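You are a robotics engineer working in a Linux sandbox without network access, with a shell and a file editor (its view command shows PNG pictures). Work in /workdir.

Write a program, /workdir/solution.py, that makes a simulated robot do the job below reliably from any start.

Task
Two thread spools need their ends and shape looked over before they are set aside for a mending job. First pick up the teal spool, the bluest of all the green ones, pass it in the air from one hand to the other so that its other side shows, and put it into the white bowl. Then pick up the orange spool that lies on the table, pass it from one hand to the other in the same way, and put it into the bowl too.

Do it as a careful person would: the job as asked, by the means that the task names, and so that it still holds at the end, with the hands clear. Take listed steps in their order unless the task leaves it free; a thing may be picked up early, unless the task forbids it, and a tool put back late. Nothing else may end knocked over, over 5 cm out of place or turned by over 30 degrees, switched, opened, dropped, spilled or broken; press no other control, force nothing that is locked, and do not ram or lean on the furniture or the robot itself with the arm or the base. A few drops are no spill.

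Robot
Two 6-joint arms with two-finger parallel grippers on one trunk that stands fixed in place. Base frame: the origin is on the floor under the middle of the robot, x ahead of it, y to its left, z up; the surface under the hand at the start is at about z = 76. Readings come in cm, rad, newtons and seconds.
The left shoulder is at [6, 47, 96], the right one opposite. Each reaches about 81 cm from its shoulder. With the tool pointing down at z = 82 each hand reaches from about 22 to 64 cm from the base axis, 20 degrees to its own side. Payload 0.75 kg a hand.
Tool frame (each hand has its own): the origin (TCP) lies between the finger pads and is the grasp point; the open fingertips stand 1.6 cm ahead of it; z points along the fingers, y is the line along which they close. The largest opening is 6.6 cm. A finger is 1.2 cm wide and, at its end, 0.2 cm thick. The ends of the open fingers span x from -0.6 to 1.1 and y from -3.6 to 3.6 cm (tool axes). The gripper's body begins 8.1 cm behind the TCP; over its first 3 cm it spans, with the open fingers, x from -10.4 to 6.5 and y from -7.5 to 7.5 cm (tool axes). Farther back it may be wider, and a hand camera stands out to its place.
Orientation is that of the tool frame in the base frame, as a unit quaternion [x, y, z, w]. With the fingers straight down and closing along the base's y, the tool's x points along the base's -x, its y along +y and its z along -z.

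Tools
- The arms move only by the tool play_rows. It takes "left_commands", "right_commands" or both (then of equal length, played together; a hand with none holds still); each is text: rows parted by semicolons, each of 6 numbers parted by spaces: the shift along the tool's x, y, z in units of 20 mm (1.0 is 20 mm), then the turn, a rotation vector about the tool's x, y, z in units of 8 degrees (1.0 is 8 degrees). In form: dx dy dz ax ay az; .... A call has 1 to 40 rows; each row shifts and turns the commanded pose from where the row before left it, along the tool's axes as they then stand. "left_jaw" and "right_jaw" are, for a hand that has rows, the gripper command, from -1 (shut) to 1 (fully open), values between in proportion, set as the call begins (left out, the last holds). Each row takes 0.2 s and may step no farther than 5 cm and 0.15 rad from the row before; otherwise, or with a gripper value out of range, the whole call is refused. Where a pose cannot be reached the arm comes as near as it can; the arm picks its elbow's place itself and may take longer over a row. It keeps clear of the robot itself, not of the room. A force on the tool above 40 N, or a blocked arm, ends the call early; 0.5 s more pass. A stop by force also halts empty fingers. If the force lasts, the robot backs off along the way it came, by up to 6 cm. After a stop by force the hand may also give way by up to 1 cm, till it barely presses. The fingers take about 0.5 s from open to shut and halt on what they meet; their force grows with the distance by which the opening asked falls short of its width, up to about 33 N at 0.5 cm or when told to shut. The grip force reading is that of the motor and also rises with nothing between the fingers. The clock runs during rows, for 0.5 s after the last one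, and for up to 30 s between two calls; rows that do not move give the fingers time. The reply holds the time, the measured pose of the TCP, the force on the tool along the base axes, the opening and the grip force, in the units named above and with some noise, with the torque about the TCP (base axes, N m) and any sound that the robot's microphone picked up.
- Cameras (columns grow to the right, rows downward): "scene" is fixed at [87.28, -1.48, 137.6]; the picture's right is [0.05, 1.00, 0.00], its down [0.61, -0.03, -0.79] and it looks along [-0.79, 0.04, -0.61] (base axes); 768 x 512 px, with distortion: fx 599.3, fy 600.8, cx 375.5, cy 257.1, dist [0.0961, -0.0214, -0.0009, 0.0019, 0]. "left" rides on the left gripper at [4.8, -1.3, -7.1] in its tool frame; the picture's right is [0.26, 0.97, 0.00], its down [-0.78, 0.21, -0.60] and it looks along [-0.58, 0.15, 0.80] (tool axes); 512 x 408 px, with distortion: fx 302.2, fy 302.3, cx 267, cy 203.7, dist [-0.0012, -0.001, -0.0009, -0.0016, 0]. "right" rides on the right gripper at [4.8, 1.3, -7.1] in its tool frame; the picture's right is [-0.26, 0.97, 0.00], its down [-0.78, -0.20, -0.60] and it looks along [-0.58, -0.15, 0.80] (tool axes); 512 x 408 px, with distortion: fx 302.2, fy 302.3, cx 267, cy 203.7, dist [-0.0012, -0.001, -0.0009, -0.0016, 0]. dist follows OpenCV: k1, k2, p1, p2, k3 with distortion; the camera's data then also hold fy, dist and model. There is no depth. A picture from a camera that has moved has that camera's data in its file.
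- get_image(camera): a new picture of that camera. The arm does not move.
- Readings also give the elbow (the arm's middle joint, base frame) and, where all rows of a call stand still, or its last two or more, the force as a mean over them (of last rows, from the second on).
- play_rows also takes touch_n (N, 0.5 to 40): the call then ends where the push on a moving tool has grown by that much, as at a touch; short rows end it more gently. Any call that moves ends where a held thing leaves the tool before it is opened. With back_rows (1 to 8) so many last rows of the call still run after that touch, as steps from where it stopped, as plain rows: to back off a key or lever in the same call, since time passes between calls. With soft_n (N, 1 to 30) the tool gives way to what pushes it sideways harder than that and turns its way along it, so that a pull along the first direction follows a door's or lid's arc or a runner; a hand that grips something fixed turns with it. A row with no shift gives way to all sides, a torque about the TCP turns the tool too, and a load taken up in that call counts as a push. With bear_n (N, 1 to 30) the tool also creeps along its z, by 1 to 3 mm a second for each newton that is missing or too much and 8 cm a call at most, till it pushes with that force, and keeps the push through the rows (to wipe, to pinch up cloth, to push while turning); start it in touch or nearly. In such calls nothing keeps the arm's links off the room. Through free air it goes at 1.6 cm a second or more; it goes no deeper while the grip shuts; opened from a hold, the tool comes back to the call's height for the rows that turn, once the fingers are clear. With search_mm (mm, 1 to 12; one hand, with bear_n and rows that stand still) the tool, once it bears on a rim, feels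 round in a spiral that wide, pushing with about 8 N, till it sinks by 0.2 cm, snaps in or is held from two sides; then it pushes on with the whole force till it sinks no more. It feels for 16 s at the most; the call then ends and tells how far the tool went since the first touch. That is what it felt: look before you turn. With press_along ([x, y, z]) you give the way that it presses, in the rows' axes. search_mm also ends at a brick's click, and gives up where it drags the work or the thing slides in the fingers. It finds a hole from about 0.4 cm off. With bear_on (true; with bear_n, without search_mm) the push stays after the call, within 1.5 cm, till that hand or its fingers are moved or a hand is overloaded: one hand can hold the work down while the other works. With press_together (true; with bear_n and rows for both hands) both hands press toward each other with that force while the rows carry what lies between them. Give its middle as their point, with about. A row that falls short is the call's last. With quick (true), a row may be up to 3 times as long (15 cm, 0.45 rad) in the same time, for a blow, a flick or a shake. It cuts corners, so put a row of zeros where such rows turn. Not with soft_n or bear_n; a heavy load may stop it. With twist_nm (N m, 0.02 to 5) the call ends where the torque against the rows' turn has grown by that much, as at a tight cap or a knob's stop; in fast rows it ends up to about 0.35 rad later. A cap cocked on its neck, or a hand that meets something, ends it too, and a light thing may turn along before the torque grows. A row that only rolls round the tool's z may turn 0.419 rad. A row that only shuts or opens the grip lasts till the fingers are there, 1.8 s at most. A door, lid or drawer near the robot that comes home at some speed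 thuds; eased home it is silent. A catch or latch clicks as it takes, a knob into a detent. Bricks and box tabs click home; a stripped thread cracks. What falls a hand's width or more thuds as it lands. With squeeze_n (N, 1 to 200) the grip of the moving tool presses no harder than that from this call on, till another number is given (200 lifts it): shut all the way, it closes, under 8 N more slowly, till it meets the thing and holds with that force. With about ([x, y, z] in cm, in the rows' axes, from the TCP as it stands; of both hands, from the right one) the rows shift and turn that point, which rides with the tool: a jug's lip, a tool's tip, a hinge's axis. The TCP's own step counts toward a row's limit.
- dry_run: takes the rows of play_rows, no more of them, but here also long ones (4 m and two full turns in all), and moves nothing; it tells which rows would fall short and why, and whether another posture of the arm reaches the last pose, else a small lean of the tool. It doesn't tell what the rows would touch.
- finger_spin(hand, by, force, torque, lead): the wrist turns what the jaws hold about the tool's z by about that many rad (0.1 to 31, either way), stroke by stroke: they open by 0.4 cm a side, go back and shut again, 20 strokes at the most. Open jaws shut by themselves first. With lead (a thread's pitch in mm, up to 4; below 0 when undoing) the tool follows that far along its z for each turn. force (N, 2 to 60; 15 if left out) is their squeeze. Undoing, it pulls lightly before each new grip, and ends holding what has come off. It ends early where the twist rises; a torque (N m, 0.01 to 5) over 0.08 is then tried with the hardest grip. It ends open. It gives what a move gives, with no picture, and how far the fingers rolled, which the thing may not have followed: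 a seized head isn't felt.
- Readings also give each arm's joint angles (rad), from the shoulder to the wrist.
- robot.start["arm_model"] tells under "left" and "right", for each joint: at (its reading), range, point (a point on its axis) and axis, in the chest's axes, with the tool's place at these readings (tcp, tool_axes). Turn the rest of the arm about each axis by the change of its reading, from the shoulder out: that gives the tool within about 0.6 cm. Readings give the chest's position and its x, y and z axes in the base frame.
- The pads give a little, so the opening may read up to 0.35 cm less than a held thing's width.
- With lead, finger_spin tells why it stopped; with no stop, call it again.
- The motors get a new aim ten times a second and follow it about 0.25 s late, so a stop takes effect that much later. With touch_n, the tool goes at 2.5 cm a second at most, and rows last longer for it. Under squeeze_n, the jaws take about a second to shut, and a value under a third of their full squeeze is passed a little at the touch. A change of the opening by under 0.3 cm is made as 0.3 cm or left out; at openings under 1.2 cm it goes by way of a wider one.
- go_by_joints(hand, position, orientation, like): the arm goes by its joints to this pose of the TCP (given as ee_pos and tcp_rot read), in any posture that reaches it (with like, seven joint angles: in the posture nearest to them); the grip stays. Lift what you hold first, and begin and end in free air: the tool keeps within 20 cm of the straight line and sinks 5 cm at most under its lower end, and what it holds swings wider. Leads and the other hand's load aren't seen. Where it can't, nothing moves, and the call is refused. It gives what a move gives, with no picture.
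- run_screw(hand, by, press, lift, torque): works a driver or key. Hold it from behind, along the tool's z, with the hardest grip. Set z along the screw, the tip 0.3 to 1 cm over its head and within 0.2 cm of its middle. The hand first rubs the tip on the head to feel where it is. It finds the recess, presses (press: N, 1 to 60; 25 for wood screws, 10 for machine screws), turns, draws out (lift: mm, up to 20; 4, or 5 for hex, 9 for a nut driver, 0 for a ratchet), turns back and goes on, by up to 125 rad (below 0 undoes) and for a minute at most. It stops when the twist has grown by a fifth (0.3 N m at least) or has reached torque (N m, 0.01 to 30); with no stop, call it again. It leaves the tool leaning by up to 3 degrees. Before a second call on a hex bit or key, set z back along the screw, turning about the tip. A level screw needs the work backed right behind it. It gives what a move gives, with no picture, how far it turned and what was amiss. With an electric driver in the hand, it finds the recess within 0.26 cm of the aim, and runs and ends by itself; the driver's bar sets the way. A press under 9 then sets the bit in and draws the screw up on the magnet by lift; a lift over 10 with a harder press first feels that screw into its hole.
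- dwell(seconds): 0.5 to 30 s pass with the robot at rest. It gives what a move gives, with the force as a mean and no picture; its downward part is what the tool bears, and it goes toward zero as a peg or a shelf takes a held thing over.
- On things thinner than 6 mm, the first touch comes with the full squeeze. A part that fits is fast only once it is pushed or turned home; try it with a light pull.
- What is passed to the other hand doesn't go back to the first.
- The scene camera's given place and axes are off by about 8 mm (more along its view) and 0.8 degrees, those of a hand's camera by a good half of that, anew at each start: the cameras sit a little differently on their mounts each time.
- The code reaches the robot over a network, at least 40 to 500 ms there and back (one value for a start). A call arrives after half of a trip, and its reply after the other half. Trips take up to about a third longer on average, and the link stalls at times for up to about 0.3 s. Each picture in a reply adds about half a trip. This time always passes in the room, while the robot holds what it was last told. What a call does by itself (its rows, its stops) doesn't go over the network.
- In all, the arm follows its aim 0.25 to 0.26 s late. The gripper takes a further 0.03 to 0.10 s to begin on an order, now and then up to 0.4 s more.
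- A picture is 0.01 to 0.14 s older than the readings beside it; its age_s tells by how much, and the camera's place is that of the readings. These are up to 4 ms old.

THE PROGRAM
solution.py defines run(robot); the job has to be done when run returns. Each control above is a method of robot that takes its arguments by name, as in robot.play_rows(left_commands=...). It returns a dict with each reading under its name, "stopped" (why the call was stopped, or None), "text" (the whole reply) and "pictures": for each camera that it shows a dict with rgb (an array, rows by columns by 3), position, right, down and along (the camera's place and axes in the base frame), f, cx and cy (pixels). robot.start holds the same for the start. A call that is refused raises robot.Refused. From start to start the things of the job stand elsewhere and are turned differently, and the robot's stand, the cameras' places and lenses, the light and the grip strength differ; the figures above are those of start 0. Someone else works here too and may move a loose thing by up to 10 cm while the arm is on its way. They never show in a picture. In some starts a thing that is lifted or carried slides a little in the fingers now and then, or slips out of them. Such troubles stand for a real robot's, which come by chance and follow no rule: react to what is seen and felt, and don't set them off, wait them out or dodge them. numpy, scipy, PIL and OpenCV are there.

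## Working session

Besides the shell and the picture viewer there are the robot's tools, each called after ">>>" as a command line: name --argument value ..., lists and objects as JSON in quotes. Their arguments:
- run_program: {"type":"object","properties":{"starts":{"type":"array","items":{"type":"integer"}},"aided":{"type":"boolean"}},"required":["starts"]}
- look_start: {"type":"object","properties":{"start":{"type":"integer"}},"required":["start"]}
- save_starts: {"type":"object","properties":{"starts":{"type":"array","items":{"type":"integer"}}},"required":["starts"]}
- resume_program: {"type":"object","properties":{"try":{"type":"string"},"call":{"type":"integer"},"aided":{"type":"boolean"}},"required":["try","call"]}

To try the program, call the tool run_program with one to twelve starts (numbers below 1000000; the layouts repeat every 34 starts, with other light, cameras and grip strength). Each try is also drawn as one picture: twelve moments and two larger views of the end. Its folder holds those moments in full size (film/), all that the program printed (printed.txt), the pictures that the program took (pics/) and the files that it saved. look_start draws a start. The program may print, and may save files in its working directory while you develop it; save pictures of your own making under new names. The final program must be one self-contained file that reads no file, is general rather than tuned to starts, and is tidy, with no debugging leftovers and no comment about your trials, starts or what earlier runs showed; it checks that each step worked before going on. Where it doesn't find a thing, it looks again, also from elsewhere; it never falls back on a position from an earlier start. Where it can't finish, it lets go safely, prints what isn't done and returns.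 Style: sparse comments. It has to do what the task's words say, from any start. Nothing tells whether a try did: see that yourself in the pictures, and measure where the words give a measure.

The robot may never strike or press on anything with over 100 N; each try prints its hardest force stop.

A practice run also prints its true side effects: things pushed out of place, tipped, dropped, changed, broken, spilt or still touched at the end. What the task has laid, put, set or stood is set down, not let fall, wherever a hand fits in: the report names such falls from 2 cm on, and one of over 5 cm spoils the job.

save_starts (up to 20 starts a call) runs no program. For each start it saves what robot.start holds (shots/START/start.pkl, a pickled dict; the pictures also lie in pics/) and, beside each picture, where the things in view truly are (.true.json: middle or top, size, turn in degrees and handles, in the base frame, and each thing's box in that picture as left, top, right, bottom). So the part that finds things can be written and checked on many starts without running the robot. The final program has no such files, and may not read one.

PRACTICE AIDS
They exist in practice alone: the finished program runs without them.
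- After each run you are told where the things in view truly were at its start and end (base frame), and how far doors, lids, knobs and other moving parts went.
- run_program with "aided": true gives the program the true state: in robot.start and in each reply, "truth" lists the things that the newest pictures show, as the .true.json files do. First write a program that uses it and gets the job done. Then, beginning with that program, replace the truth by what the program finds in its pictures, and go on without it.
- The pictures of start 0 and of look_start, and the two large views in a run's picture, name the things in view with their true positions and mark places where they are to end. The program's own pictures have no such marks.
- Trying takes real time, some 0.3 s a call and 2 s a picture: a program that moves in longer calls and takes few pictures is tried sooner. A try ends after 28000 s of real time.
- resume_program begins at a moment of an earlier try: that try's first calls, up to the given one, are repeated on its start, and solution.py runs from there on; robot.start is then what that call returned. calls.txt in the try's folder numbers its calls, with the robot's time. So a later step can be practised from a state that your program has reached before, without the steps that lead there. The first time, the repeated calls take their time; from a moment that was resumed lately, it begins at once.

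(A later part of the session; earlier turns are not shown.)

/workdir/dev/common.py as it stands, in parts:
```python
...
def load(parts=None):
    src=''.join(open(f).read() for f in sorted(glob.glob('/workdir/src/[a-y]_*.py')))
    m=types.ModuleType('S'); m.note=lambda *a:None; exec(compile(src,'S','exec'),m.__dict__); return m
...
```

>>> run_program --starts '[247,248,249,250,251,252,253,254,255,256,257,258]'

```text
start 247: the program ran to its end; ended at 196 s after 97 calls; force stops 0; side effects: none; picture: runs/023_start247/film.png
truly, at the start (base frame, cm): thread spool middle [44.6, -8.4, 77.8], turned -60.0 degrees; damping bowl middle [30.5, 5.9, 78.6], turned 156.0 degrees; thread spool middle [44.5, 5.5, 77.4], turned -60.0 degrees; button middle [54.7, -21.2, 76.6], turned -90.0 degrees; button middle [55.8, -23.9, 76.6], turned -40.0 degrees; moss green thread spool middle [56.8, 17.8, 77.5], turned 34.0 degrees; button middle [54.9, -28.7, 76.6], turned 10.0 degrees; button tray middle [57.0, -25.0, 76.9], turned -87.0 degrees; button middle [58.9, -21.6, 76.6], turned 60.0 degrees; button middle [57.4, -26.2, 76.6], turned 110.0 degrees; forest green thread spool middle [60.1, 9.4, 77.5], turned 33.0 degrees; forest green thread spool middle [59.6, 19.5, 77.5], turned 33.0 degrees; button middle [59.2, -28.8, 76.6], turned 160.0 degrees; taped bottle green thread spool middle [60.9, 1.6, 77.7], turned 34.0 degrees; forest green thread spool middle [62.8, 10.8, 77.5], turned 33.0 degrees; lint roller middle [61.9, 29.6, 78.5], turned 1.0 degrees
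truly, at the end (base frame, cm): thread spool middle [30.5, 6.9, 78.5], turned -92.0 degrees; damping bowl middle [30.5, 5.9, 78.6], turned 156.0 degrees; thread spool middle [30.0, 3.6, 78.8], turned -88.0 degrees; tailors chalk middle [55.2, -36.9, 76.3], turned -70.0 degrees; button middle [54.9, -28.7, 76.6], turned 10.0 degrees; button middle [55.8, -23.9, 76.6], turned -40.0 degrees; button middle [54.7, -21.2, 76.6], turned -90.0 degrees; button middle [57.4, -26.2, 76.6], turned 110.0 degrees; button tray middle [57.0, -25.0, 76.9], turned -87.0 degrees; button middle [59.2, -28.8, 76.6], turned 160.0 degrees; button middle [58.9, -21.6, 76.6], turned 60.0 degrees; tape dispenser middle [67.0, -38.0, 78.7], turned -8.0 degrees; sticky tape roll middle [69.2, -38.3, 80.5], turned -8.0 degrees; sponge middle [66.5, -47.0, 77.6]
truly, parts that move: stitch pattern dial turns from -60 (shut) to 60 (open) degrees: -60 at the start, -60 to -60 on the way, -60 at the end; lint roller drum turns from 0 (shut) to 360 (open) degrees: 0 at the start, 0 to 0 on the way, 0 at the end; stitch length dial turns from -60 (shut) to 60 (open) degrees: -20 at the start, -20 to -20 on the way, -20 at the end

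start 248: the program ran to its end; ended at 167 s after 93 calls; force stops 0; side effects: none; picture: runs/023_start248/film.png
truly, at the start (base frame, cm): thread spool middle [44.6, -13.4, 77.8], turned -60.0 degrees; damping bowl middle [30.3, 0.9, 78.6], turned 103.0 degrees; thread spool middle [44.5, 0.5, 77.4], turned -60.0 degrees; button middle [54.7, -26.2, 76.6], turned -90.0 degrees; button middle [55.8, -28.9, 76.6], turned -40.0 degrees; button middle [54.9, -33.7, 76.6], turned 10.0 degrees; button tray middle [57.0, -30.0, 76.9], turned -87.0 degrees; button middle [57.4, -31.2, 76.6], turned 110.0 degrees; button middle [58.9, -26.6, 76.6], turned 60.0 degrees; button middle [59.2, -33.8, 76.6], turned 160.0 degrees; tailors chalk middle [55.2, -41.9, 76.3], turned -70.0 degrees; snap press lever middle [76.2, -36.0, 107.0], turned to -0.0 degrees (shut 0.0, open 32.0); leaf green thread spool middle [64.0, -8.1, 77.7], turned 33.0 degrees; moss green thread spool middle [56.8, 12.8, 77.5], turned 34.0 degrees; taped bottle green thread spool middle [60.9, -3.4, 77.7], turned 34.0 degrees; snap fastener middle [69.1, -29.3, 76.6], turned -90.0 degrees
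truly, at the end (base frame, cm): thread spool middle [30.1, 1.9, 78.5], turned -86.0 degrees; damping bowl middle [30.1, 0.8, 78.6], turned 103.0 degrees; thread spool middle [30.0, -1.3, 78.6], turned -85.0 degrees; button middle [54.9, -33.7, 76.6], turned 10.0 degrees; tailors chalk middle [55.2, -41.9, 76.3], turned -70.0 degrees; button middle [54.7, -26.2, 76.6], turned -90.0 degrees; button middle [55.8, -28.9, 76.6], turned -40.0 degrees; felt patch middle [57.0, 33.5, 76.1], turned -85.0 degrees; button tray middle [57.0, -30.0, 76.9], turned -87.0 degrees; button middle [57.4, -31.2, 76.6], turned 110.0 degrees; button middle [59.2, -33.8, 76.6], turned 160.0 degrees; lint roller middle [61.9, 24.6, 78.5], turned 1.0 degrees; button middle [58.9, -26.6, 76.6], turned 60.0 degrees; stitch pattern dial middle [64.4, 50.1, 89.5], turned to -60.0 degrees (shut -60.0, open 60.0); power switch middle [60.5, 51.1, 79.6], slid to 0.0 (shut 0.0, open 2.2); moss green thread spool middle [56.8, 12.8, 77.5], turned 34.0 degrees
truly, parts that move: snap press lever turns from 0 (shut) to 32 (open) degrees: -0 at the start, -0 to -0 on the way, -0 at the end; stitch length dial turns from -60 (shut) to 60 (open) degrees: -20 at the start, -20 to -20 on the way, -20 at the end; stitch pattern dial turns from -60 (shut) to 60 (open) degrees: -60 at the start, -60 to -60 on the way, -60 at the end; power switch slides from 0 (shut) to 22 (open) mm: 0 at the start, 0 to 0 on the way, 0 at the end; lint roller drum turns from 0 (shut) to 360 (open) degrees: 0 at the start, 0 to 0 on the way, 0 at the end; handwheel turns from 0 (shut) to 360 (open) degrees: -0 at the start, -0 to -0 on the way, -0 at the end; speed slider slides from 0 (shut) to 40 (open) mm: 0 at the start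, 0 to 0 on the way, 0 at the end

start 249: the program ran to its end; ended at 161 s after 96 calls; force stops 0; side effects: none; picture: runs/023_start249/film.png
truly, at the start (base frame, cm): thread spool middle [44.6, -8.4, 77.8], turned -60.0 degrees; damping bowl middle [29.5, 5.7, 78.6], turned 6.0 degrees; thread spool middle [44.5, 5.5, 77.4], turned -60.0 degrees; button middle [54.7, -21.2, 76.6], turned -90.0 degrees; button middle [55.8, -23.9, 76.6], turned -40.0 degrees; moss green thread spool middle [56.8, 17.8, 77.5], turned 34.0 degrees; button middle [58.9, -21.6, 76.6], turned 60.0 degrees; button tray middle [57.0, -25.0, 76.9], turned -87.0 degrees; button middle [54.9, -28.7, 76.6], turned 10.0 degrees; button middle [57.4, -26.2, 76.6], turned 110.0 degrees; taped bottle green thread spool middle [60.9, 1.6, 77.7], turned 34.0 degrees; forest green thread spool middle [60.1, 9.4, 77.5], turned 33.0 degrees; forest green thread spool middle [59.6, 19.5, 77.5], turned 33.0 degrees; leaf green thread spool middle [64.0, -3.1, 77.7], turned 33.0 degrees; button middle [59.2, -28.8, 76.6], turned 160.0 degrees; forest green thread spool middle [62.8, 10.8, 77.5], turned 33.0 degrees
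truly, at the end (base frame, cm): thread spool middle [29.5, 7.3, 78.5], turned -89.0 degrees; damping bowl middle [29.6, 6.2, 78.6], turned 9.0 degrees; thread spool middle [29.1, 4.1, 78.6], turned -92.0 degrees; tailors chalk middle [55.2, -36.9, 76.3], turned -70.0 degrees; button middle [54.9, -28.7, 76.6], turned 10.0 degrees; felt patch middle [57.1, 38.5, 76.1], turned -85.0 degrees; button middle [55.8, -23.9, 76.6], turned -40.0 degrees; button middle [57.4, -26.2, 76.6], turned 110.0 degrees; lint roller middle [61.9, 29.6, 78.5], turned 1.0 degrees; button tray middle [57.0, -25.0, 76.9], turned -87.0 degrees; button middle [59.2, -28.8, 76.6], turned 160.0 degrees; moss green thread spool middle [56.8, 17.8, 77.5], turned 34.0 degrees; button middle [58.9, -21.6, 76.6], turned 60.0 degrees; forest green thread spool middle [59.6, 19.5, 77.5], turned 33.0 degrees; tape dispenser middle [67.0, -38.0, 78.7], turned -8.0 degrees; sticky tape roll middle [69.2, -38.3, 80.5], turned -8.0 degrees
truly, parts that move: lint roller drum turns from 0 (shut) to 360 (open) degrees: 0 at the start, 0 to 0 on the way, 0 at the end

start 250: the program ran to its end; ended at 181 s after 99 calls; force stops 0; side effects: none; picture: runs/023_start250/film.png
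truly, at the start (base frame, cm): thread spool middle [49.6, -8.4, 77.8], turned -60.0 degrees; damping bowl middle [36.5, 3.3, 78.6], turned -27.0 degrees; thread spool middle [49.5, 5.5, 77.4], turned -60.0 degrees; moss green thread spool middle [61.8, 17.8, 77.5], turned 34.0 degrees; button middle [59.7, -21.2, 76.6], turned -90.0 degrees; button middle [60.8, -23.9, 76.6], turned -40.0 degrees; forest green thread spool middle [64.6, 19.5, 77.5], turned 33.0 degrees; forest green thread spool middle [65.1, 9.4, 77.5], turned 33.0 degrees; button middle [59.9, -28.7, 76.6], turned 10.0 degrees; button tray middle [62.0, -25.0, 76.9], turned -87.0 degrees; button middle [63.9, -21.6, 76.6], turned 60.0 degrees; button middle [62.4, -26.2, 76.6], turned 110.0 degrees; lint roller middle [66.9, 29.6, 78.5], turned 1.0 degrees; forest green thread spool middle [67.8, 10.8, 77.5], turned 33.0 degrees; taped bottle green thread spool middle [65.9, 1.6, 77.7], turned 34.0 degrees; button middle [64.2, -28.8, 76.6], turned 160.0 degrees
truly, at the end (base frame, cm): thread spool middle [36.7, 3.6, 78.5], turned -107.0 degrees; damping bowl middle [36.3, 2.7, 78.6], turned -28.0 degrees; thread spool middle [35.3, 0.6, 78.7], turned 74.0 degrees; tailors chalk middle [60.2, -36.9, 76.3], turned -70.0 degrees; button middle [59.9, -28.7, 76.6], turned 10.0 degrees; button middle [60.8, -23.9, 76.6], turned -40.0 degrees; button middle [59.7, -21.2, 76.6], turned -90.0 degrees; button middle [62.4, -26.2, 76.6], turned 110.0 degrees; button tray middle [62.0, -25.0, 76.9], turned -87.0 degrees; button middle [64.2, -28.8, 76.6], turned 160.0 degrees; button middle [63.9, -21.6, 76.6], turned 60.0 degrees
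truly, parts that move: lint roller drum turns from 0 (shut) to 360 (open) degrees: 0 at the start, 0 to 0 on the way, 0 at the end; press ram slides from 0 (shut) to 39 (open) mm: -0 at the start, -0 to -0 on the way, -0 at the end

start 251: the program ran to its end; ended at 186 s after 93 calls; force stops 0; side effects: none; picture: runs/023_start251/film.png
truly, at the start (base frame, cm): thread spool middle [44.6, -8.4, 77.8], turned -60.0 degrees; damping bowl middle [30.6, 10.1, 78.6], turned 19.0 degrees; thread spool middle [44.5, 5.5, 77.4], turned -60.0 degrees; moss green thread spool middle [56.8, 17.8, 77.5], turned 34.0 degrees; button middle [54.7, -21.2, 76.6], turned -90.0 degrees; button middle [55.8, -23.9, 76.6], turned -40.0 degrees; forest green thread spool middle [59.6, 19.5, 77.5], turned 33.0 degrees; forest green thread spool middle [60.1, 9.4, 77.5], turned 33.0 degrees; button tray middle [57.0, -25.0, 76.9], turned -87.0 degrees; button middle [54.9, -28.7, 76.6], turned 10.0 degrees; button middle [58.9, -21.6, 76.6], turned 60.0 degrees; button middle [57.4, -26.2, 76.6], turned 110.0 degrees; forest green thread spool middle [62.8, 10.8, 77.5], turned 33.0 degrees; lint roller middle [61.9, 29.6, 78.5], turned 1.0 degrees; taped bottle green thread spool middle [60.9, 1.6, 77.7], turned 34.0 degrees; button middle [59.2, -28.8, 76.6], turned 160.0 degrees
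truly, at the end (base frame, cm): thread spool middle [30.3, 10.7, 78.5], turned -94.0 degrees; damping bowl middle [30.5, 9.9, 78.6], turned 20.0 degrees; thread spool middle [29.8, 7.5, 78.8], turned -97.0 degrees; tailors chalk middle [55.2, -36.9, 76.3], turned -70.0 degrees; button middle [54.9, -28.7, 76.6], turned 10.0 degrees; felt patch middle [57.1, 38.5, 76.1], turned -85.0 degrees; button middle [55.8, -23.9, 76.6], turned -40.0 degrees; button middle [54.7, -21.2, 76.6], turned -90.0 degrees; button middle [57.4, -26.2, 76.6], turned 110.0 degrees; button tray middle [57.0, -25.0, 76.9], turned -87.0 degrees; button middle [59.2, -28.8, 76.6], turned 160.0 degrees; button middle [58.9, -21.6, 76.6], turned 60.0 degrees; tape dispenser middle [67.0, -38.0, 78.7], turned -8.0 degrees; sticky tape roll middle [69.2, -38.3, 80.5], turned -8.0 degrees; sponge middle [66.5, -47.0, 77.6]
truly, parts that move: lint roller drum turns from 0 (shut) to 360 (open) degrees: 0 at the start, 0 to 0 on the way, 0 at the end; power switch slides from 0 (shut) to 22 (open) mm: 0 at the start, 0 to 0 on the way, 0 at the end; stitch length dial turns from -60 (shut) to 60 (open) degrees: -20 at the start, -20 to -20 on the way, -20 at the end

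start 252: the program ran to its end; ended at 173 s after 103 calls; force stops 0; side effects: none; picture: runs/023_start252/film.png
truly, at the start (base frame, cm): thread spool middle [44.6, -18.4, 77.8], turned -60.0 degrees; damping bowl middle [31.6, 2.9, 78.6], turned -174.0 degrees; thread spool middle [44.5, -4.5, 77.4], turned -60.0 degrees; button middle [54.9, -38.7, 76.6], turned 10.0 degrees; button middle [54.7, -31.2, 76.6], turned -90.0 degrees; button middle [55.8, -33.9, 76.6], turned -40.0 degrees; button tray middle [57.0, -35.0, 76.9], turned -87.0 degrees; button middle [57.4, -36.2, 76.6], turned 110.0 degrees; button middle [58.9, -31.6, 76.6], turned 60.0 degrees; button middle [59.2, -38.8, 76.6], turned 160.0 degrees; tailors chalk middle [55.2, -46.9, 76.3], turned -70.0 degrees; tape dispenser middle [67.0, -48.0, 78.7], turned -8.0 degrees; sticky tape roll middle [69.2, -48.3, 80.5], turned -8.0 degrees; snap fastener middle [69.1, -34.3, 76.6], turned -90.0 degrees; snap fastener middle [69.8, -30.1, 76.6], turned -90.0 degrees; snap tray middle [71.0, -32.5, 76.7], turned -94.0 degrees
truly, at the end (base frame, cm): thread spool middle [31.3, 3.6, 78.5], turned -78.0 degrees; damping bowl middle [31.6, 2.8, 78.6], turned -174.0 degrees; thread spool middle [32.3, 0.4, 78.8], turned -74.0 degrees; button middle [54.9, -38.7, 76.6], turned 10.0 degrees; button middle [54.7, -31.2, 76.6], turned -90.0 degrees; button middle [55.8, -33.9, 76.6], turned -40.0 degrees; button tray middle [57.0, -35.0, 76.9], turned -87.0 degrees; button middle [57.4, -36.2, 76.6], turned 110.0 degrees; tailors chalk middle [55.2, -46.9, 76.3], turned -70.0 degrees; felt patch middle [57.1, 28.5, 76.1], turned -85.0 degrees; button middle [58.9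, -31.6, 76.6], turned 60.0 degrees; button middle [59.2, -38.8, 76.6], turned 160.0 degrees; lint roller middle [61.9, 19.6, 78.5], turned 1.0 degrees; tape dispenser middle [67.0, -48.0, 78.7], turned -8.0 degrees; moss green thread spool middle [56.8, 7.8, 77.5], turned 34.0 degrees; snap fastener middle [69.1, -34.3, 76.6], turned -90.0 degrees
truly, parts that move: lint roller drum turns from 0 (shut) to 360 (open) degrees: 0 at the start, 0 to 0 on the way, 0 at the end; handwheel turns from 0 (shut) to 360 (open) degrees: -0 at the start, -0 to -0 on the way, -0 at the end
orange spool: it isn't where it was

start 253: the program ran to its end; ended at 165 s after 93 calls; force stops 0; side effects: none; picture: runs/023_start253/film.png
truly, at the start (base frame, cm): thread spool middle [44.6, -13.4, 77.8], turned -60.0 degrees; damping bowl middle [29.0, -0.1, 78.6], turned 133.0 degrees; thread spool middle [44.5, 0.5, 77.4], turned -60.0 degrees; moss green thread spool middle [56.8, 12.8, 77.5], turned 34.0 degrees; forest green thread spool middle [59.6, 14.5, 77.5], turned 33.0 degrees; button middle [54.7, -26.2, 76.6], turned -90.0 degrees; forest green thread spool middle [60.1, 4.4, 77.5], turned 33.0 degrees; button middle [55.8, -28.9, 76.6], turned -40.0 degrees; lint roller middle [61.9, 24.6, 78.5], turned 1.0 degrees; forest green thread spool middle [62.8, 5.8, 77.5], turned 33.0 degrees; taped bottle green thread spool middle [60.9, -3.4, 77.7], turned 34.0 degrees; button middle [58.9, -26.6, 76.6], turned 60.0 degrees; button tray middle [57.0, -30.0, 76.9], turned -87.0 degrees; button middle [57.4, -31.2, 76.6], turned 110.0 degrees; taped forest green thread spool middle [65.4, 7.6, 77.6], turned 33.0 degrees; taped bottle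 green thread spool middle [63.6, -1.4, 77.7], turned 34.0 degrees
truly, at the end (base frame, cm): thread spool middle [28.6, 0.9, 78.5], turned -76.0 degrees; damping bowl middle [28.9, -0.1, 78.6], turned 131.0 degrees; thread spool middle [29.2, -2.5, 78.8], turned -68.0 degrees; button middle [54.9, -33.7, 76.6], turned 10.0 degrees; tailors chalk middle [55.2, -41.9, 76.3], turned -70.0 degrees; button middle [54.7, -26.2, 76.6], turned -90.0 degrees; button middle [55.8, -28.9, 76.6], turned -40.0 degrees; felt patch middle [57.1, 33.5, 76.1], turned -85.0 degrees; button tray middle [57.0, -30.0, 76.9], turned -87.0 degrees; button middle [57.4, -31.2, 76.6], turned 110.0 degrees; button middle [59.2, -33.8, 76.6], turned 160.0 degrees; lint roller middle [61.9, 24.6, 78.5], turned 1.0 degrees; button middle [58.9, -26.6, 76.6], turned 60.0 degrees; moss green thread spool middle [56.8, 12.8, 77.5], turned 34.0 degrees; forest green thread spool middle [59.6, 14.5, 77.5], turned 33.0 degrees; tape dispenser middle [67.0, -43.0, 78.7], turned -8.0 degrees
truly, parts that move: stitch pattern dial turns from -60 (shut) to 60 (open) degrees: -60 at the start, -60 to -60 on the way, -60 at the end; power switch slides from 0 (shut) to 22 (open) mm: 0 at the start, 0 to 0 on the way, 0 at the end; lint roller drum turns from 0 (shut) to 360 (open) degrees: 0 at the start, 0 to 0 on the way, 0 at the end; stitch length dial turns from -60 (shut) to 60 (open) degrees: -20 at the start, -20 to -20 on the way, -20 at the end; speed slider slides from 0 (shut) to 40 (open) mm: 0 at the start, 0 to 0 on the way, 0 at the end

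start 254: the program ran to its end; ended at 177 s after 94 calls; force stops 0; side effects: none; picture: runs/023_start254/film.png
truly, at the start (base frame, cm): thread spool middle [49.6, -13.4, 77.8], turned -60.0 degrees; damping bowl middle [33.8, -4.4, 78.6], turned 11.0 degrees; thread spool middle [49.5, 0.5, 77.4], turned -60.0 degrees; button middle [59.7, -26.2, 76.6], turned -90.0 degrees; button middle [60.8, -28.9, 76.6], turned -40.0 degrees; button middle [59.9, -33.7, 76.6], turned 10.0 degrees; button tray middle [62.0, -30.0, 76.9], turned -87.0 degrees; button middle [62.4, -31.2, 76.6], turned 110.0 degrees; button middle [63.9, -26.6, 76.6], turned 60.0 degrees; button middle [64.2, -33.8, 76.6], turned 160.0 degrees; tailors chalk middle [60.2, -41.9, 76.3], turned -70.0 degrees; moss green thread spool middle [61.8, 12.8, 77.5], turned 34.0 degrees; forest green thread spool middle [64.6, 14.5, 77.5], turned 33.0 degrees; lint roller middle [66.9, 24.6, 78.5], turned 1.0 degrees; forest green thread spool middle [65.1, 4.4, 77.5], turned 33.0 degrees; leaf green thread spool middle [69.0, -8.1, 77.7], turned 33.0 degrees
truly, at the end (base frame, cm): thread spool middle [35.5, -3.8, 78.5], turned -164.0 degrees; damping bowl middle [34.5, -4.0, 78.6], turned 13.0 degrees; thread spool middle [32.4, -4.9, 78.7], turned 15.0 degrees; button middle [59.9, -33.7, 76.6], turned 10.0 degrees; tailors chalk middle [60.2, -41.9, 76.3], turned -70.0 degrees; button middle [59.7, -26.2, 76.6], turned -90.0 degrees; button middle [60.8, -28.9, 76.6], turned -40.0 degrees; button tray middle [62.0, -30.0, 76.9], turned -87.0 degrees; button middle [62.4, -31.2, 76.6], turned 110.0 degrees; button middle [64.2, -33.8, 76.6], turned 160.0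 degrees; button middle [63.9, -26.6, 76.6], turned 60.0 degrees
truly, parts that move: lint roller drum turns from 0 (shut) to 360 (open) degrees: 0 at the start, 0 to 0 on the way, 0 at the end; handwheel turns from 0 (shut) to 360 (open) degrees: -0 at the start, -0 to -0 on the way, -0 at the end; stitch length dial turns from -60 (shut) to 60 (open) degrees: -20 at the start, -20 to -20 on the way, -20 at the end; power switch slides from 0 (shut) to 22 (open) mm: 0 at the start, 0 to 0 on the way, 0 at the end

start 255: the program ran to its end; ended at 198 s after 110 calls; force stops 0; side effects: none; picture: runs/023_start255/film.png
truly, at the start (base frame, cm): thread spool middle [44.6, -8.4, 77.8], turned -60.0 degrees; damping bowl middle [30.3, 4.8, 78.6], turned 117.0 degrees; thread spool middle [44.5, 5.5, 77.4], turned -60.0 degrees; moss green thread spool middle [56.8, 17.8, 77.5], turned 34.0 degrees; forest green thread spool middle [59.6, 19.5, 77.5], turned 33.0 degrees; forest green thread spool middle [60.1, 9.4, 77.5], turned 33.0 degrees; lint roller middle [61.9, 29.6, 78.5], turned 1.0 degrees; forest green thread spool middle [62.8, 10.8, 77.5], turned 33.0 degrees; taped bottle green thread spool middle [60.9, 1.6, 77.7], turned 34.0 degrees; button middle [54.7, -21.2, 76.6], turned -90.0 degrees; taped forest green thread spool middle [65.4, 12.6, 77.6], turned 33.0 degrees; taped bottle green thread spool middle [63.6, 3.6, 77.7], turned 34.0 degrees; button middle [55.8, -23.9, 76.6], turned -40.0 degrees
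truly, at the end (base frame, cm): thread spool middle [30.1, 5.8, 78.5], turned -79.0 degrees; damping bowl middle [30.3, 4.8, 78.6], turned 117.0 degrees; thread spool middle [30.0, 2.5, 78.7], turned -85.0 degrees; tailors chalk middle [55.2, -36.9, 76.3], turned -70.0 degrees; button middle [54.9, -28.7, 76.6], turned 10.0 degrees; button middle [57.4, -26.2, 76.6], turned 110.0 degrees; button tray middle [57.0, -25.0, 76.9], turned -87.0 degrees; button middle [59.2, -28.8, 76.6], turned 160.0 degrees; tape dispenser middle [67.0, -38.0, 78.7], turned -8.0 degrees; sticky tape roll middle [69.2, -38.3, 80.5], turned -8.0 degrees; sponge middle [66.5, -47.0, 77.6]
truly, parts that move: handwheel turns from 0 (shut) to 360 (open) degrees: -0 at the start, -0 to -0 on the way, -0 at the end; lint roller drum turns from 0 (shut) to 360 (open) degrees: 0 at the start, 0 to 0 on the way, 0 at the end; press ram slides from 0 (shut) to 39 (open) mm: -0 at the start, -0 to -0 on the way, -0 at the end
teal spool: it isn't where it was

start 256: the program ran to its end; ended at 190 s after 95 calls; force stops 0; side effects: none; picture: runs/023_start256/film.png
truly, at the start (base frame, cm): thread spool middle [44.6, -18.4, 77.8], turned -60.0 degrees; damping bowl middle [32.3, -7.1, 78.6], turned -19.0 degrees; thread spool middle [44.5, -4.5, 77.4], turned -60.0 degrees; moss green thread spool middle [56.8, 7.8, 77.5], turned 34.0 degrees; forest green thread spool middle [59.6, 9.5, 77.5], turned 33.0 degrees; lint roller middle [61.9, 19.6, 78.5], turned 1.0 degrees; forest green thread spool middle [60.1, -0.6, 77.5], turned 33.0 degrees; forest green thread spool middle [62.8, 0.8, 77.5], turned 33.0 degrees; button middle [54.7, -31.2, 76.6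], turned -90.0 degrees; taped bottle green thread spool middle [60.9, -8.4, 77.7], turned 34.0 degrees; taped forest green thread spool middle [65.4, 2.6, 77.6], turned 33.0 degrees; felt patch middle [57.1, 28.5, 76.1], turned -85.0 degrees; button middle [55.8, -33.9, 76.6], turned -40.0 degrees; button middle [54.9, -38.7, 76.6], turned 10.0 degrees; button tray middle [57.0, -35.0, 76.9], turned -87.0 degrees; button middle [57.4, -36.2, 76.6], turned 110.0 degrees
truly, at the end (base frame, cm): thread spool middle [32.9, -6.2, 78.6], turned -128.0 degrees; damping bowl middle [32.1, -7.1, 78.6], turned -17.0 degrees; thread spool middle [30.9, -9.1, 78.7], turned 43.0 degrees; button middle [54.9, -38.7, 76.6], turned 10.0 degrees; button middle [54.7, -31.2, 76.6], turned -90.0 degrees; button middle [55.8, -33.9, 76.6], turned -40.0 degrees; tailors chalk middle [55.2, -46.9, 76.3], turned -70.0 degrees; button tray middle [57.0, -35.0, 76.9], turned -87.0 degrees; button middle [57.4, -36.2, 76.6], turned 110.0 degrees; stitch length dial middle [64.4, 45.1, 97.8], turned to -20.0 degrees (shut -60.0, open 60.0); felt patch middle [57.1, 28.5, 76.1], turned -85.0 degrees; stitch pattern dial middle [64.4, 45.1, 89.5], turned to -60.0 degrees (shut -60.0, open 60.0); button middle [59.2, -38.8, 76.6], turned 160.0 degrees; button middle [58.9, -31.6, 76.6], turned 60.0 degrees; power switch middle [60.6, 46.1, 79.6], slid to 0.0 (shut 0.0, open 2.2); lint roller middle [61.9, 19.6, 78.5], turned 1.0 degrees
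truly, parts that move: handwheel turns from 0 (shut) to 360 (open) degrees: -0 at the start, -0 to -0 on the way, -0 at the end; stitch length dial turns from -60 (shut) to 60 (open) degrees: -20 at the start, -20 to -20 on the way, -20 at the end; lint roller drum turns from 0 (shut) to 360 (open) degrees: 0 at the start, 0 to 0 on the way, 0 at the end; stitch pattern dial turns from -60 (shut) to 60 (open) degrees: -60 at the start, -60 to -60 on the way, -60 at the end; power switch slides from 0 (shut) to 22 (open) mm: 0 at the start, 0 to 0 on the way, 0 at the end; accessory drawer slides from 0 (shut) to 65 (open) mm: 0 at the start, 0 to 0 on the way, 0 at the end

start 257: the program ran to its end; ended at 181 s after 97 calls; force stops 0; side effects: none; picture: runs/023_start257/film.png
truly, at the start (base frame, cm): thread spool middle [44.6, -8.4, 77.8], turned -60.0 degrees; damping bowl middle [30.2, 10.4, 78.6], turned 35.0 degrees; thread spool middle [44.5, 5.5, 77.4], turned -60.0 degrees; moss green thread spool middle [56.8, 17.8, 77.5], turned 34.0 degrees; button middle [54.7, -21.2, 76.6], turned -90.0 degrees; forest green thread spool middle [59.6, 19.5, 77.5], turned 33.0 degrees; button middle [55.8, -23.9, 76.6], turned -40.0 degrees; lint roller middle [61.9, 29.6, 78.5], turned 1.0 degrees; forest green thread spool middle [60.1, 9.4, 77.5], turned 33.0 degrees; button middle [54.9, -28.7, 76.6], turned 10.0 degrees; button tray middle [57.0, -25.0, 76.9], turned -87.0 degrees; button middle [58.9, -21.6, 76.6], turned 60.0 degrees; button middle [57.4, -26.2, 76.6], turned 110.0 degrees; forest green thread spool middle [62.8, 10.8, 77.5], turned 33.0 degrees; felt patch middle [57.1, 38.5, 76.1], turned -85.0 degrees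; taped forest green thread spool middle [65.4, 12.6, 77.6], turned 33.0 degrees
truly, at the end (base frame, cm): thread spool middle [30.1, 11.4, 78.5], turned -88.0 degrees; damping bowl middle [30.2, 10.4, 78.6], turned 35.0 degrees; thread spool middle [29.8, 8.2, 78.7], turned -89.0 degrees; tailors chalk middle [55.2, -36.9, 76.3], turned -70.0 degrees; button middle [54.9, -28.7, 76.6], turned 10.0 degrees; felt patch middle [57.1, 38.5, 76.1], turned -85.0 degrees; button middle [55.8, -23.9, 76.6], turned -40.0 degrees; button middle [54.7, -21.2, 76.6], turned -90.0 degrees; lint roller middle [61.9, 29.6, 78.5], turned 1.0 degrees; button middle [57.4, -26.2, 76.6], turned 110.0 degrees; button tray middle [57.0, -25.0, 76.9], turned -87.0 degrees; button middle [59.2, -28.8, 76.6], turned 160.0 degrees; moss green thread spool middle [56.8, 17.8, 77.5], turned 34.0 degrees; button middle [58.9, -21.6, 76.6], turned 60.0 degrees; tape dispenser middle [67.0, -38.0, 78.7], turned -8.0 degrees; sticky tape roll middle [69.2, -38.3, 80.5], turned -8.0 degrees
truly, parts that move: lint roller drum turns from 0 (shut) to 360 (open) degrees: 0 at the start, 0 to 0 on the way, 0 at the end; power switch slides from 0 (shut) to 22 (open) mm: 0 at the start, 0 to 0 on the way, 0 at the end; handwheel turns from 0 (shut) to 360 (open) degrees: -0 at the start, -0 to -0 on the way, -0 at the end; stitch length dial turns from -60 (shut) to 60 (open) degrees: -20 at the start, -20 to -20 on the way, -20 at the end; stitch pattern dial turns from -60 (shut) to 60 (open) degrees: -60 at the start, -60 to -60 on the way, -60 at the end

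start 258: the program ran to its end; ended at 186 s after 106 calls; force stops 0; side effects: none; picture: runs/023_start258/film.png
truly, at the start (base frame, cm): thread spool middle [49.6, -13.4, 77.8], turned -60.0 degrees; damping bowl middle [34.3, -0.5, 78.6], turned -137.0 degrees; thread spool middle [49.5, 0.5, 77.4], turned -60.0 degrees; moss green thread spool middle [61.8, 12.8, 77.5], turned 34.0 degrees; button middle [59.7, -26.2, 76.6], turned -90.0 degrees; button middle [60.8, -28.9, 76.6], turned -40.0 degrees; button middle [59.9, -33.7, 76.6], turned 10.0 degrees; forest green thread spool middle [64.6, 14.5, 77.5], turned 33.0 degrees; button tray middle [62.0, -30.0, 76.9], turned -87.0 degrees; lint roller middle [66.9, 24.6, 78.5], turned 1.0 degrees; button middle [62.4, -31.2, 76.6], turned 110.0 degrees; button middle [63.9, -26.6, 76.6], turned 60.0 degrees; forest green thread spool middle [65.1, 4.4, 77.5], turned 33.0 degrees; button middle [64.2, -33.8, 76.6], turned 160.0 degrees; tailors chalk middle [60.2, -41.9, 76.3], turned -70.0 degrees; felt patch middle [62.1, 33.5, 76.1], turned -85.0 degrees
truly, at the end (base frame, cm): thread spool middle [35.2, -0.2, 78.5], turned -134.0 degrees; damping bowl middle [34.5, -0.5, 78.6], turned -138.0 degrees; thread spool middle [32.4, -2.1, 78.9], turned -140.0 degrees; button middle [59.9, -33.7, 76.6], turned 10.0 degrees; tailors chalk middle [60.2, -41.9, 76.3], turned -70.0 degrees; button middle [59.7, -26.2, 76.6], turned -90.0 degrees; button middle [60.8, -28.9, 76.6], turned -40.0 degrees; button tray middle [62.0, -30.0, 76.9], turned -87.0 degrees; button middle [62.4, -31.2, 76.6], turned 110.0 degrees; button middle [64.2, -33.8, 76.6], turned 160.0 degrees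; button middle [63.9, -26.6, 76.6], turned 60.0 degrees; moss green thread spool middle [61.8, 12.8, 77.5], turned 34.0 degrees
truly, parts that move: power switch slides from 0 (shut) to 22 (open) mm: 0 at the start, 0 to 0 on the way, 0 at the end; lint roller drum turns from 0 (shut) to 360 (open) degrees: 0 at the start, 0 to 0 on the way, 0 at the end; stitch length dial turns from -60 (shut) to 60 (open) degrees: -20 at the start, -20 to -20 on the way, -20 at the end; stitch pattern dial turns from -60 (shut) to 60 (open) degrees: -60 at the start, -60 to -60 on the way, -60 at the end
teal spool: it isn't where it was
```

```bash
cd /workdir; ls runs/023_start252 runs/023_start252/film; cat runs/023_start252/printed.txt; ls runs/023_start252/pics | head -80 | tr '\n' ' '; cat dev/t_pics.py; head -30 runs/023_start252/calls.txt
```

```text
runs/023_start252:
calls.txt
film
film.png
pics
printed.txt
solution.py

runs/023_start252/film:
00_0s.png
01_8s.png
02_31s.png
03_42s.png
04_68s.png
05_81s.png
06_91s.png
07_97s.png
08_117s.png
09_130s.png
10_154s.png
11_173s.png
orange spool: it isn't where it was
000_left.json 000_left.png 000_right.json 000_right.png 000_scene.json 000_scene.png 001_scene.json 001_scene.png 002_scene.json 002_scene.png 007_right.json 007_right.png 010_right.json 010_right.png 013_right.json 013_right.png 016_right.json 016_right.png 019_right.json 019_right.png 023_left.json 023_left.png 025_left.json 025_left.png 028_left.json 028_left.png 034_left.json 034_left.png 037_left.json 037_left.png 040_left.json 040_left.png 047_left.json 047_left.png 049_left.json 049_left.png 052_left.json 052_left.png 056_left.json 056_left.png 058_scene.json 058_scene.png 059_scene.json 059_scene.png 061_scene.json 061_scene.png 064_right.json 064_right.png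 068_right.json 068_right.png 071_scene.json 071_scene.png 072_scene.json 072_scene.png 075_right.json 075_right.png 079_right.json 079_right.png 081_right.json 081_right.png 085_right.json 085_right.png 087_right.json 087_right.png 092_left.json 092_left.png 094_left.json 094_left.png 096_left.json 096_left.png 103_left.json 103_left.png 106_left.json 106_left.png 108_left.json 108_left.png 115_left.json 115_left.png 117_left.json 117_left.png from common import *
ims=[]
for spec in sys.argv[1:]:
    run,idx=spec.split(':'); idx=[int(x) for x in idx.split(',')]
    for i,c,v,tp,last,r in runviews(run):
        if i in idx:
            im=cv2.resize(np.clip(255*(bgr(v)/255.)**0.7,0,255).astype(np.uint8),(400,319),interpolation=cv2.INTER_AREA)
            cv2.putText(im,f'{run} {i} {c}',(4,16),0,0.5,(0,255,255),2); ims.append(im)
while len(ims)%4: ims.append(ims[0]*0)
cv2.imwrite('m.png',np.vstack([np.hstack(ims[i:i+4]) for i in range(0,len(ims),4)]))
1 0.4 s get_image
2 0.9 s get_image
3 4.3 s play_rows
4 5.2 s play_rows
5 7.6 s play_rows
6 7.7 s get_image
7 9.1 s play_rows
8 11.8 s play_rows
9 11.9 s get_image
10 14.3 s play_rows
11 14.4 s get_image
12 16.1 s play_rows
13 18.8 s play_rows
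14 18.9 s get_image
15 23.3 s play_rows
16 23.4 s get_image
17 24.4 s play_rows
18 31.1 s play_rows
19 31.2 s get_image
20 34.3 s play_rows
21 34.4 s get_image
22 36.8 s play_rows
23 36.9 s get_image
24 38.5 s play_rows
25 39.5 s play_rows
26 42.0 s play_rows
27 46.2 s play_rows
28 46.3 s get_image
29 56.6 s play_rows
30 56.7 s get_image
```

View /workdir/runs/023_start252/film.png

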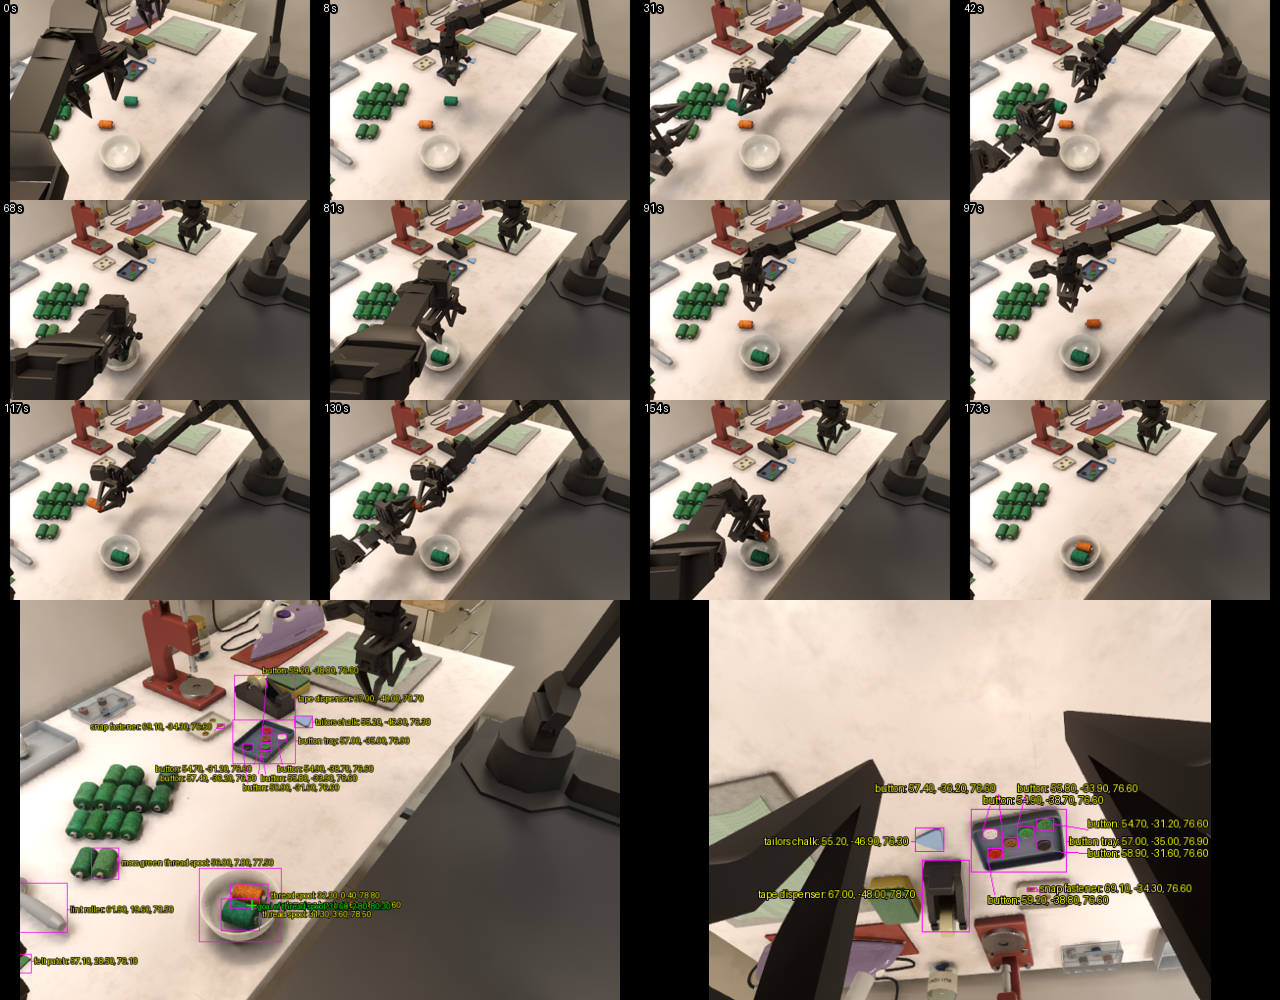

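```bash
cd /workdir && cat > dev/t_sheet.py <<'E'
import sys,glob,os,json,cv2,numpy as np
def tile(p,label):
    im=cv2.resize(cv2.imread(p),(260,190),interpolation=cv2.INTER_AREA)
    cv2.putText(im,label,(3,14),0,0.45,(0,255,255),1); return im
ims=[]
for d in sorted(glob.glob('/workdir/runs/%s_*'%sys.argv[1])):
    P=sorted(glob.glob(d+'/pics/*_left.png')+glob.glob(d+'/pics/*_right.png'))
    groups=[];prev=None
    for p in P:
        j=json.load(open(p[:-4]+'.json')); side=p.split('_')[-1][:-4]
        key=(side,j['along'][2]>-0.75 and j['position'][2]>88)
        if key!=prev: groups.append((key,[]))
        groups[-1][1].append(p); prev=key
    takes=[g[1][-1] for a,g in zip(groups,groups[1:]) if g[0][1] and a[0][1] and a[0][0]!=g[0][0]]
    s=d.split('start')[-1]
    row=[tile(p,s+' pass') for p in takes[:2]]
    while len(row)<2: row.append(np.zeros((190,260,3),np.uint8))
    row.append(tile(sorted(glob.glob(d+'/film/*.png'))[-1],s+' end'))
    ims+=row
while len(ims)%6: ims.append(ims[0]*0)
cv2.imwrite('/workdir/dev/sheet.png',np.vstack([np.hstack(ims[i:i+6]) for i in range(0,len(ims),6)]))
E
cat runs/023_start252/pics/028_left.json; python3 dev/t_sheet.py 023
```

```text
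{"position": [46.01, 7.97, 88.82], "right": [0.3197, 0.0211, 0.9473], "down": [-0.7984, 0.5444, 0.2573], "along": [-0.5103, -0.8385, 0.1908], "f": 302.2, "cx": 267.0, "cy": 203.7, "fy": 302.3, "dist": [-0.0012, -0.001, -0.0009, -0.0016, 0], "model": "radial", "age_s": 0.024}
```

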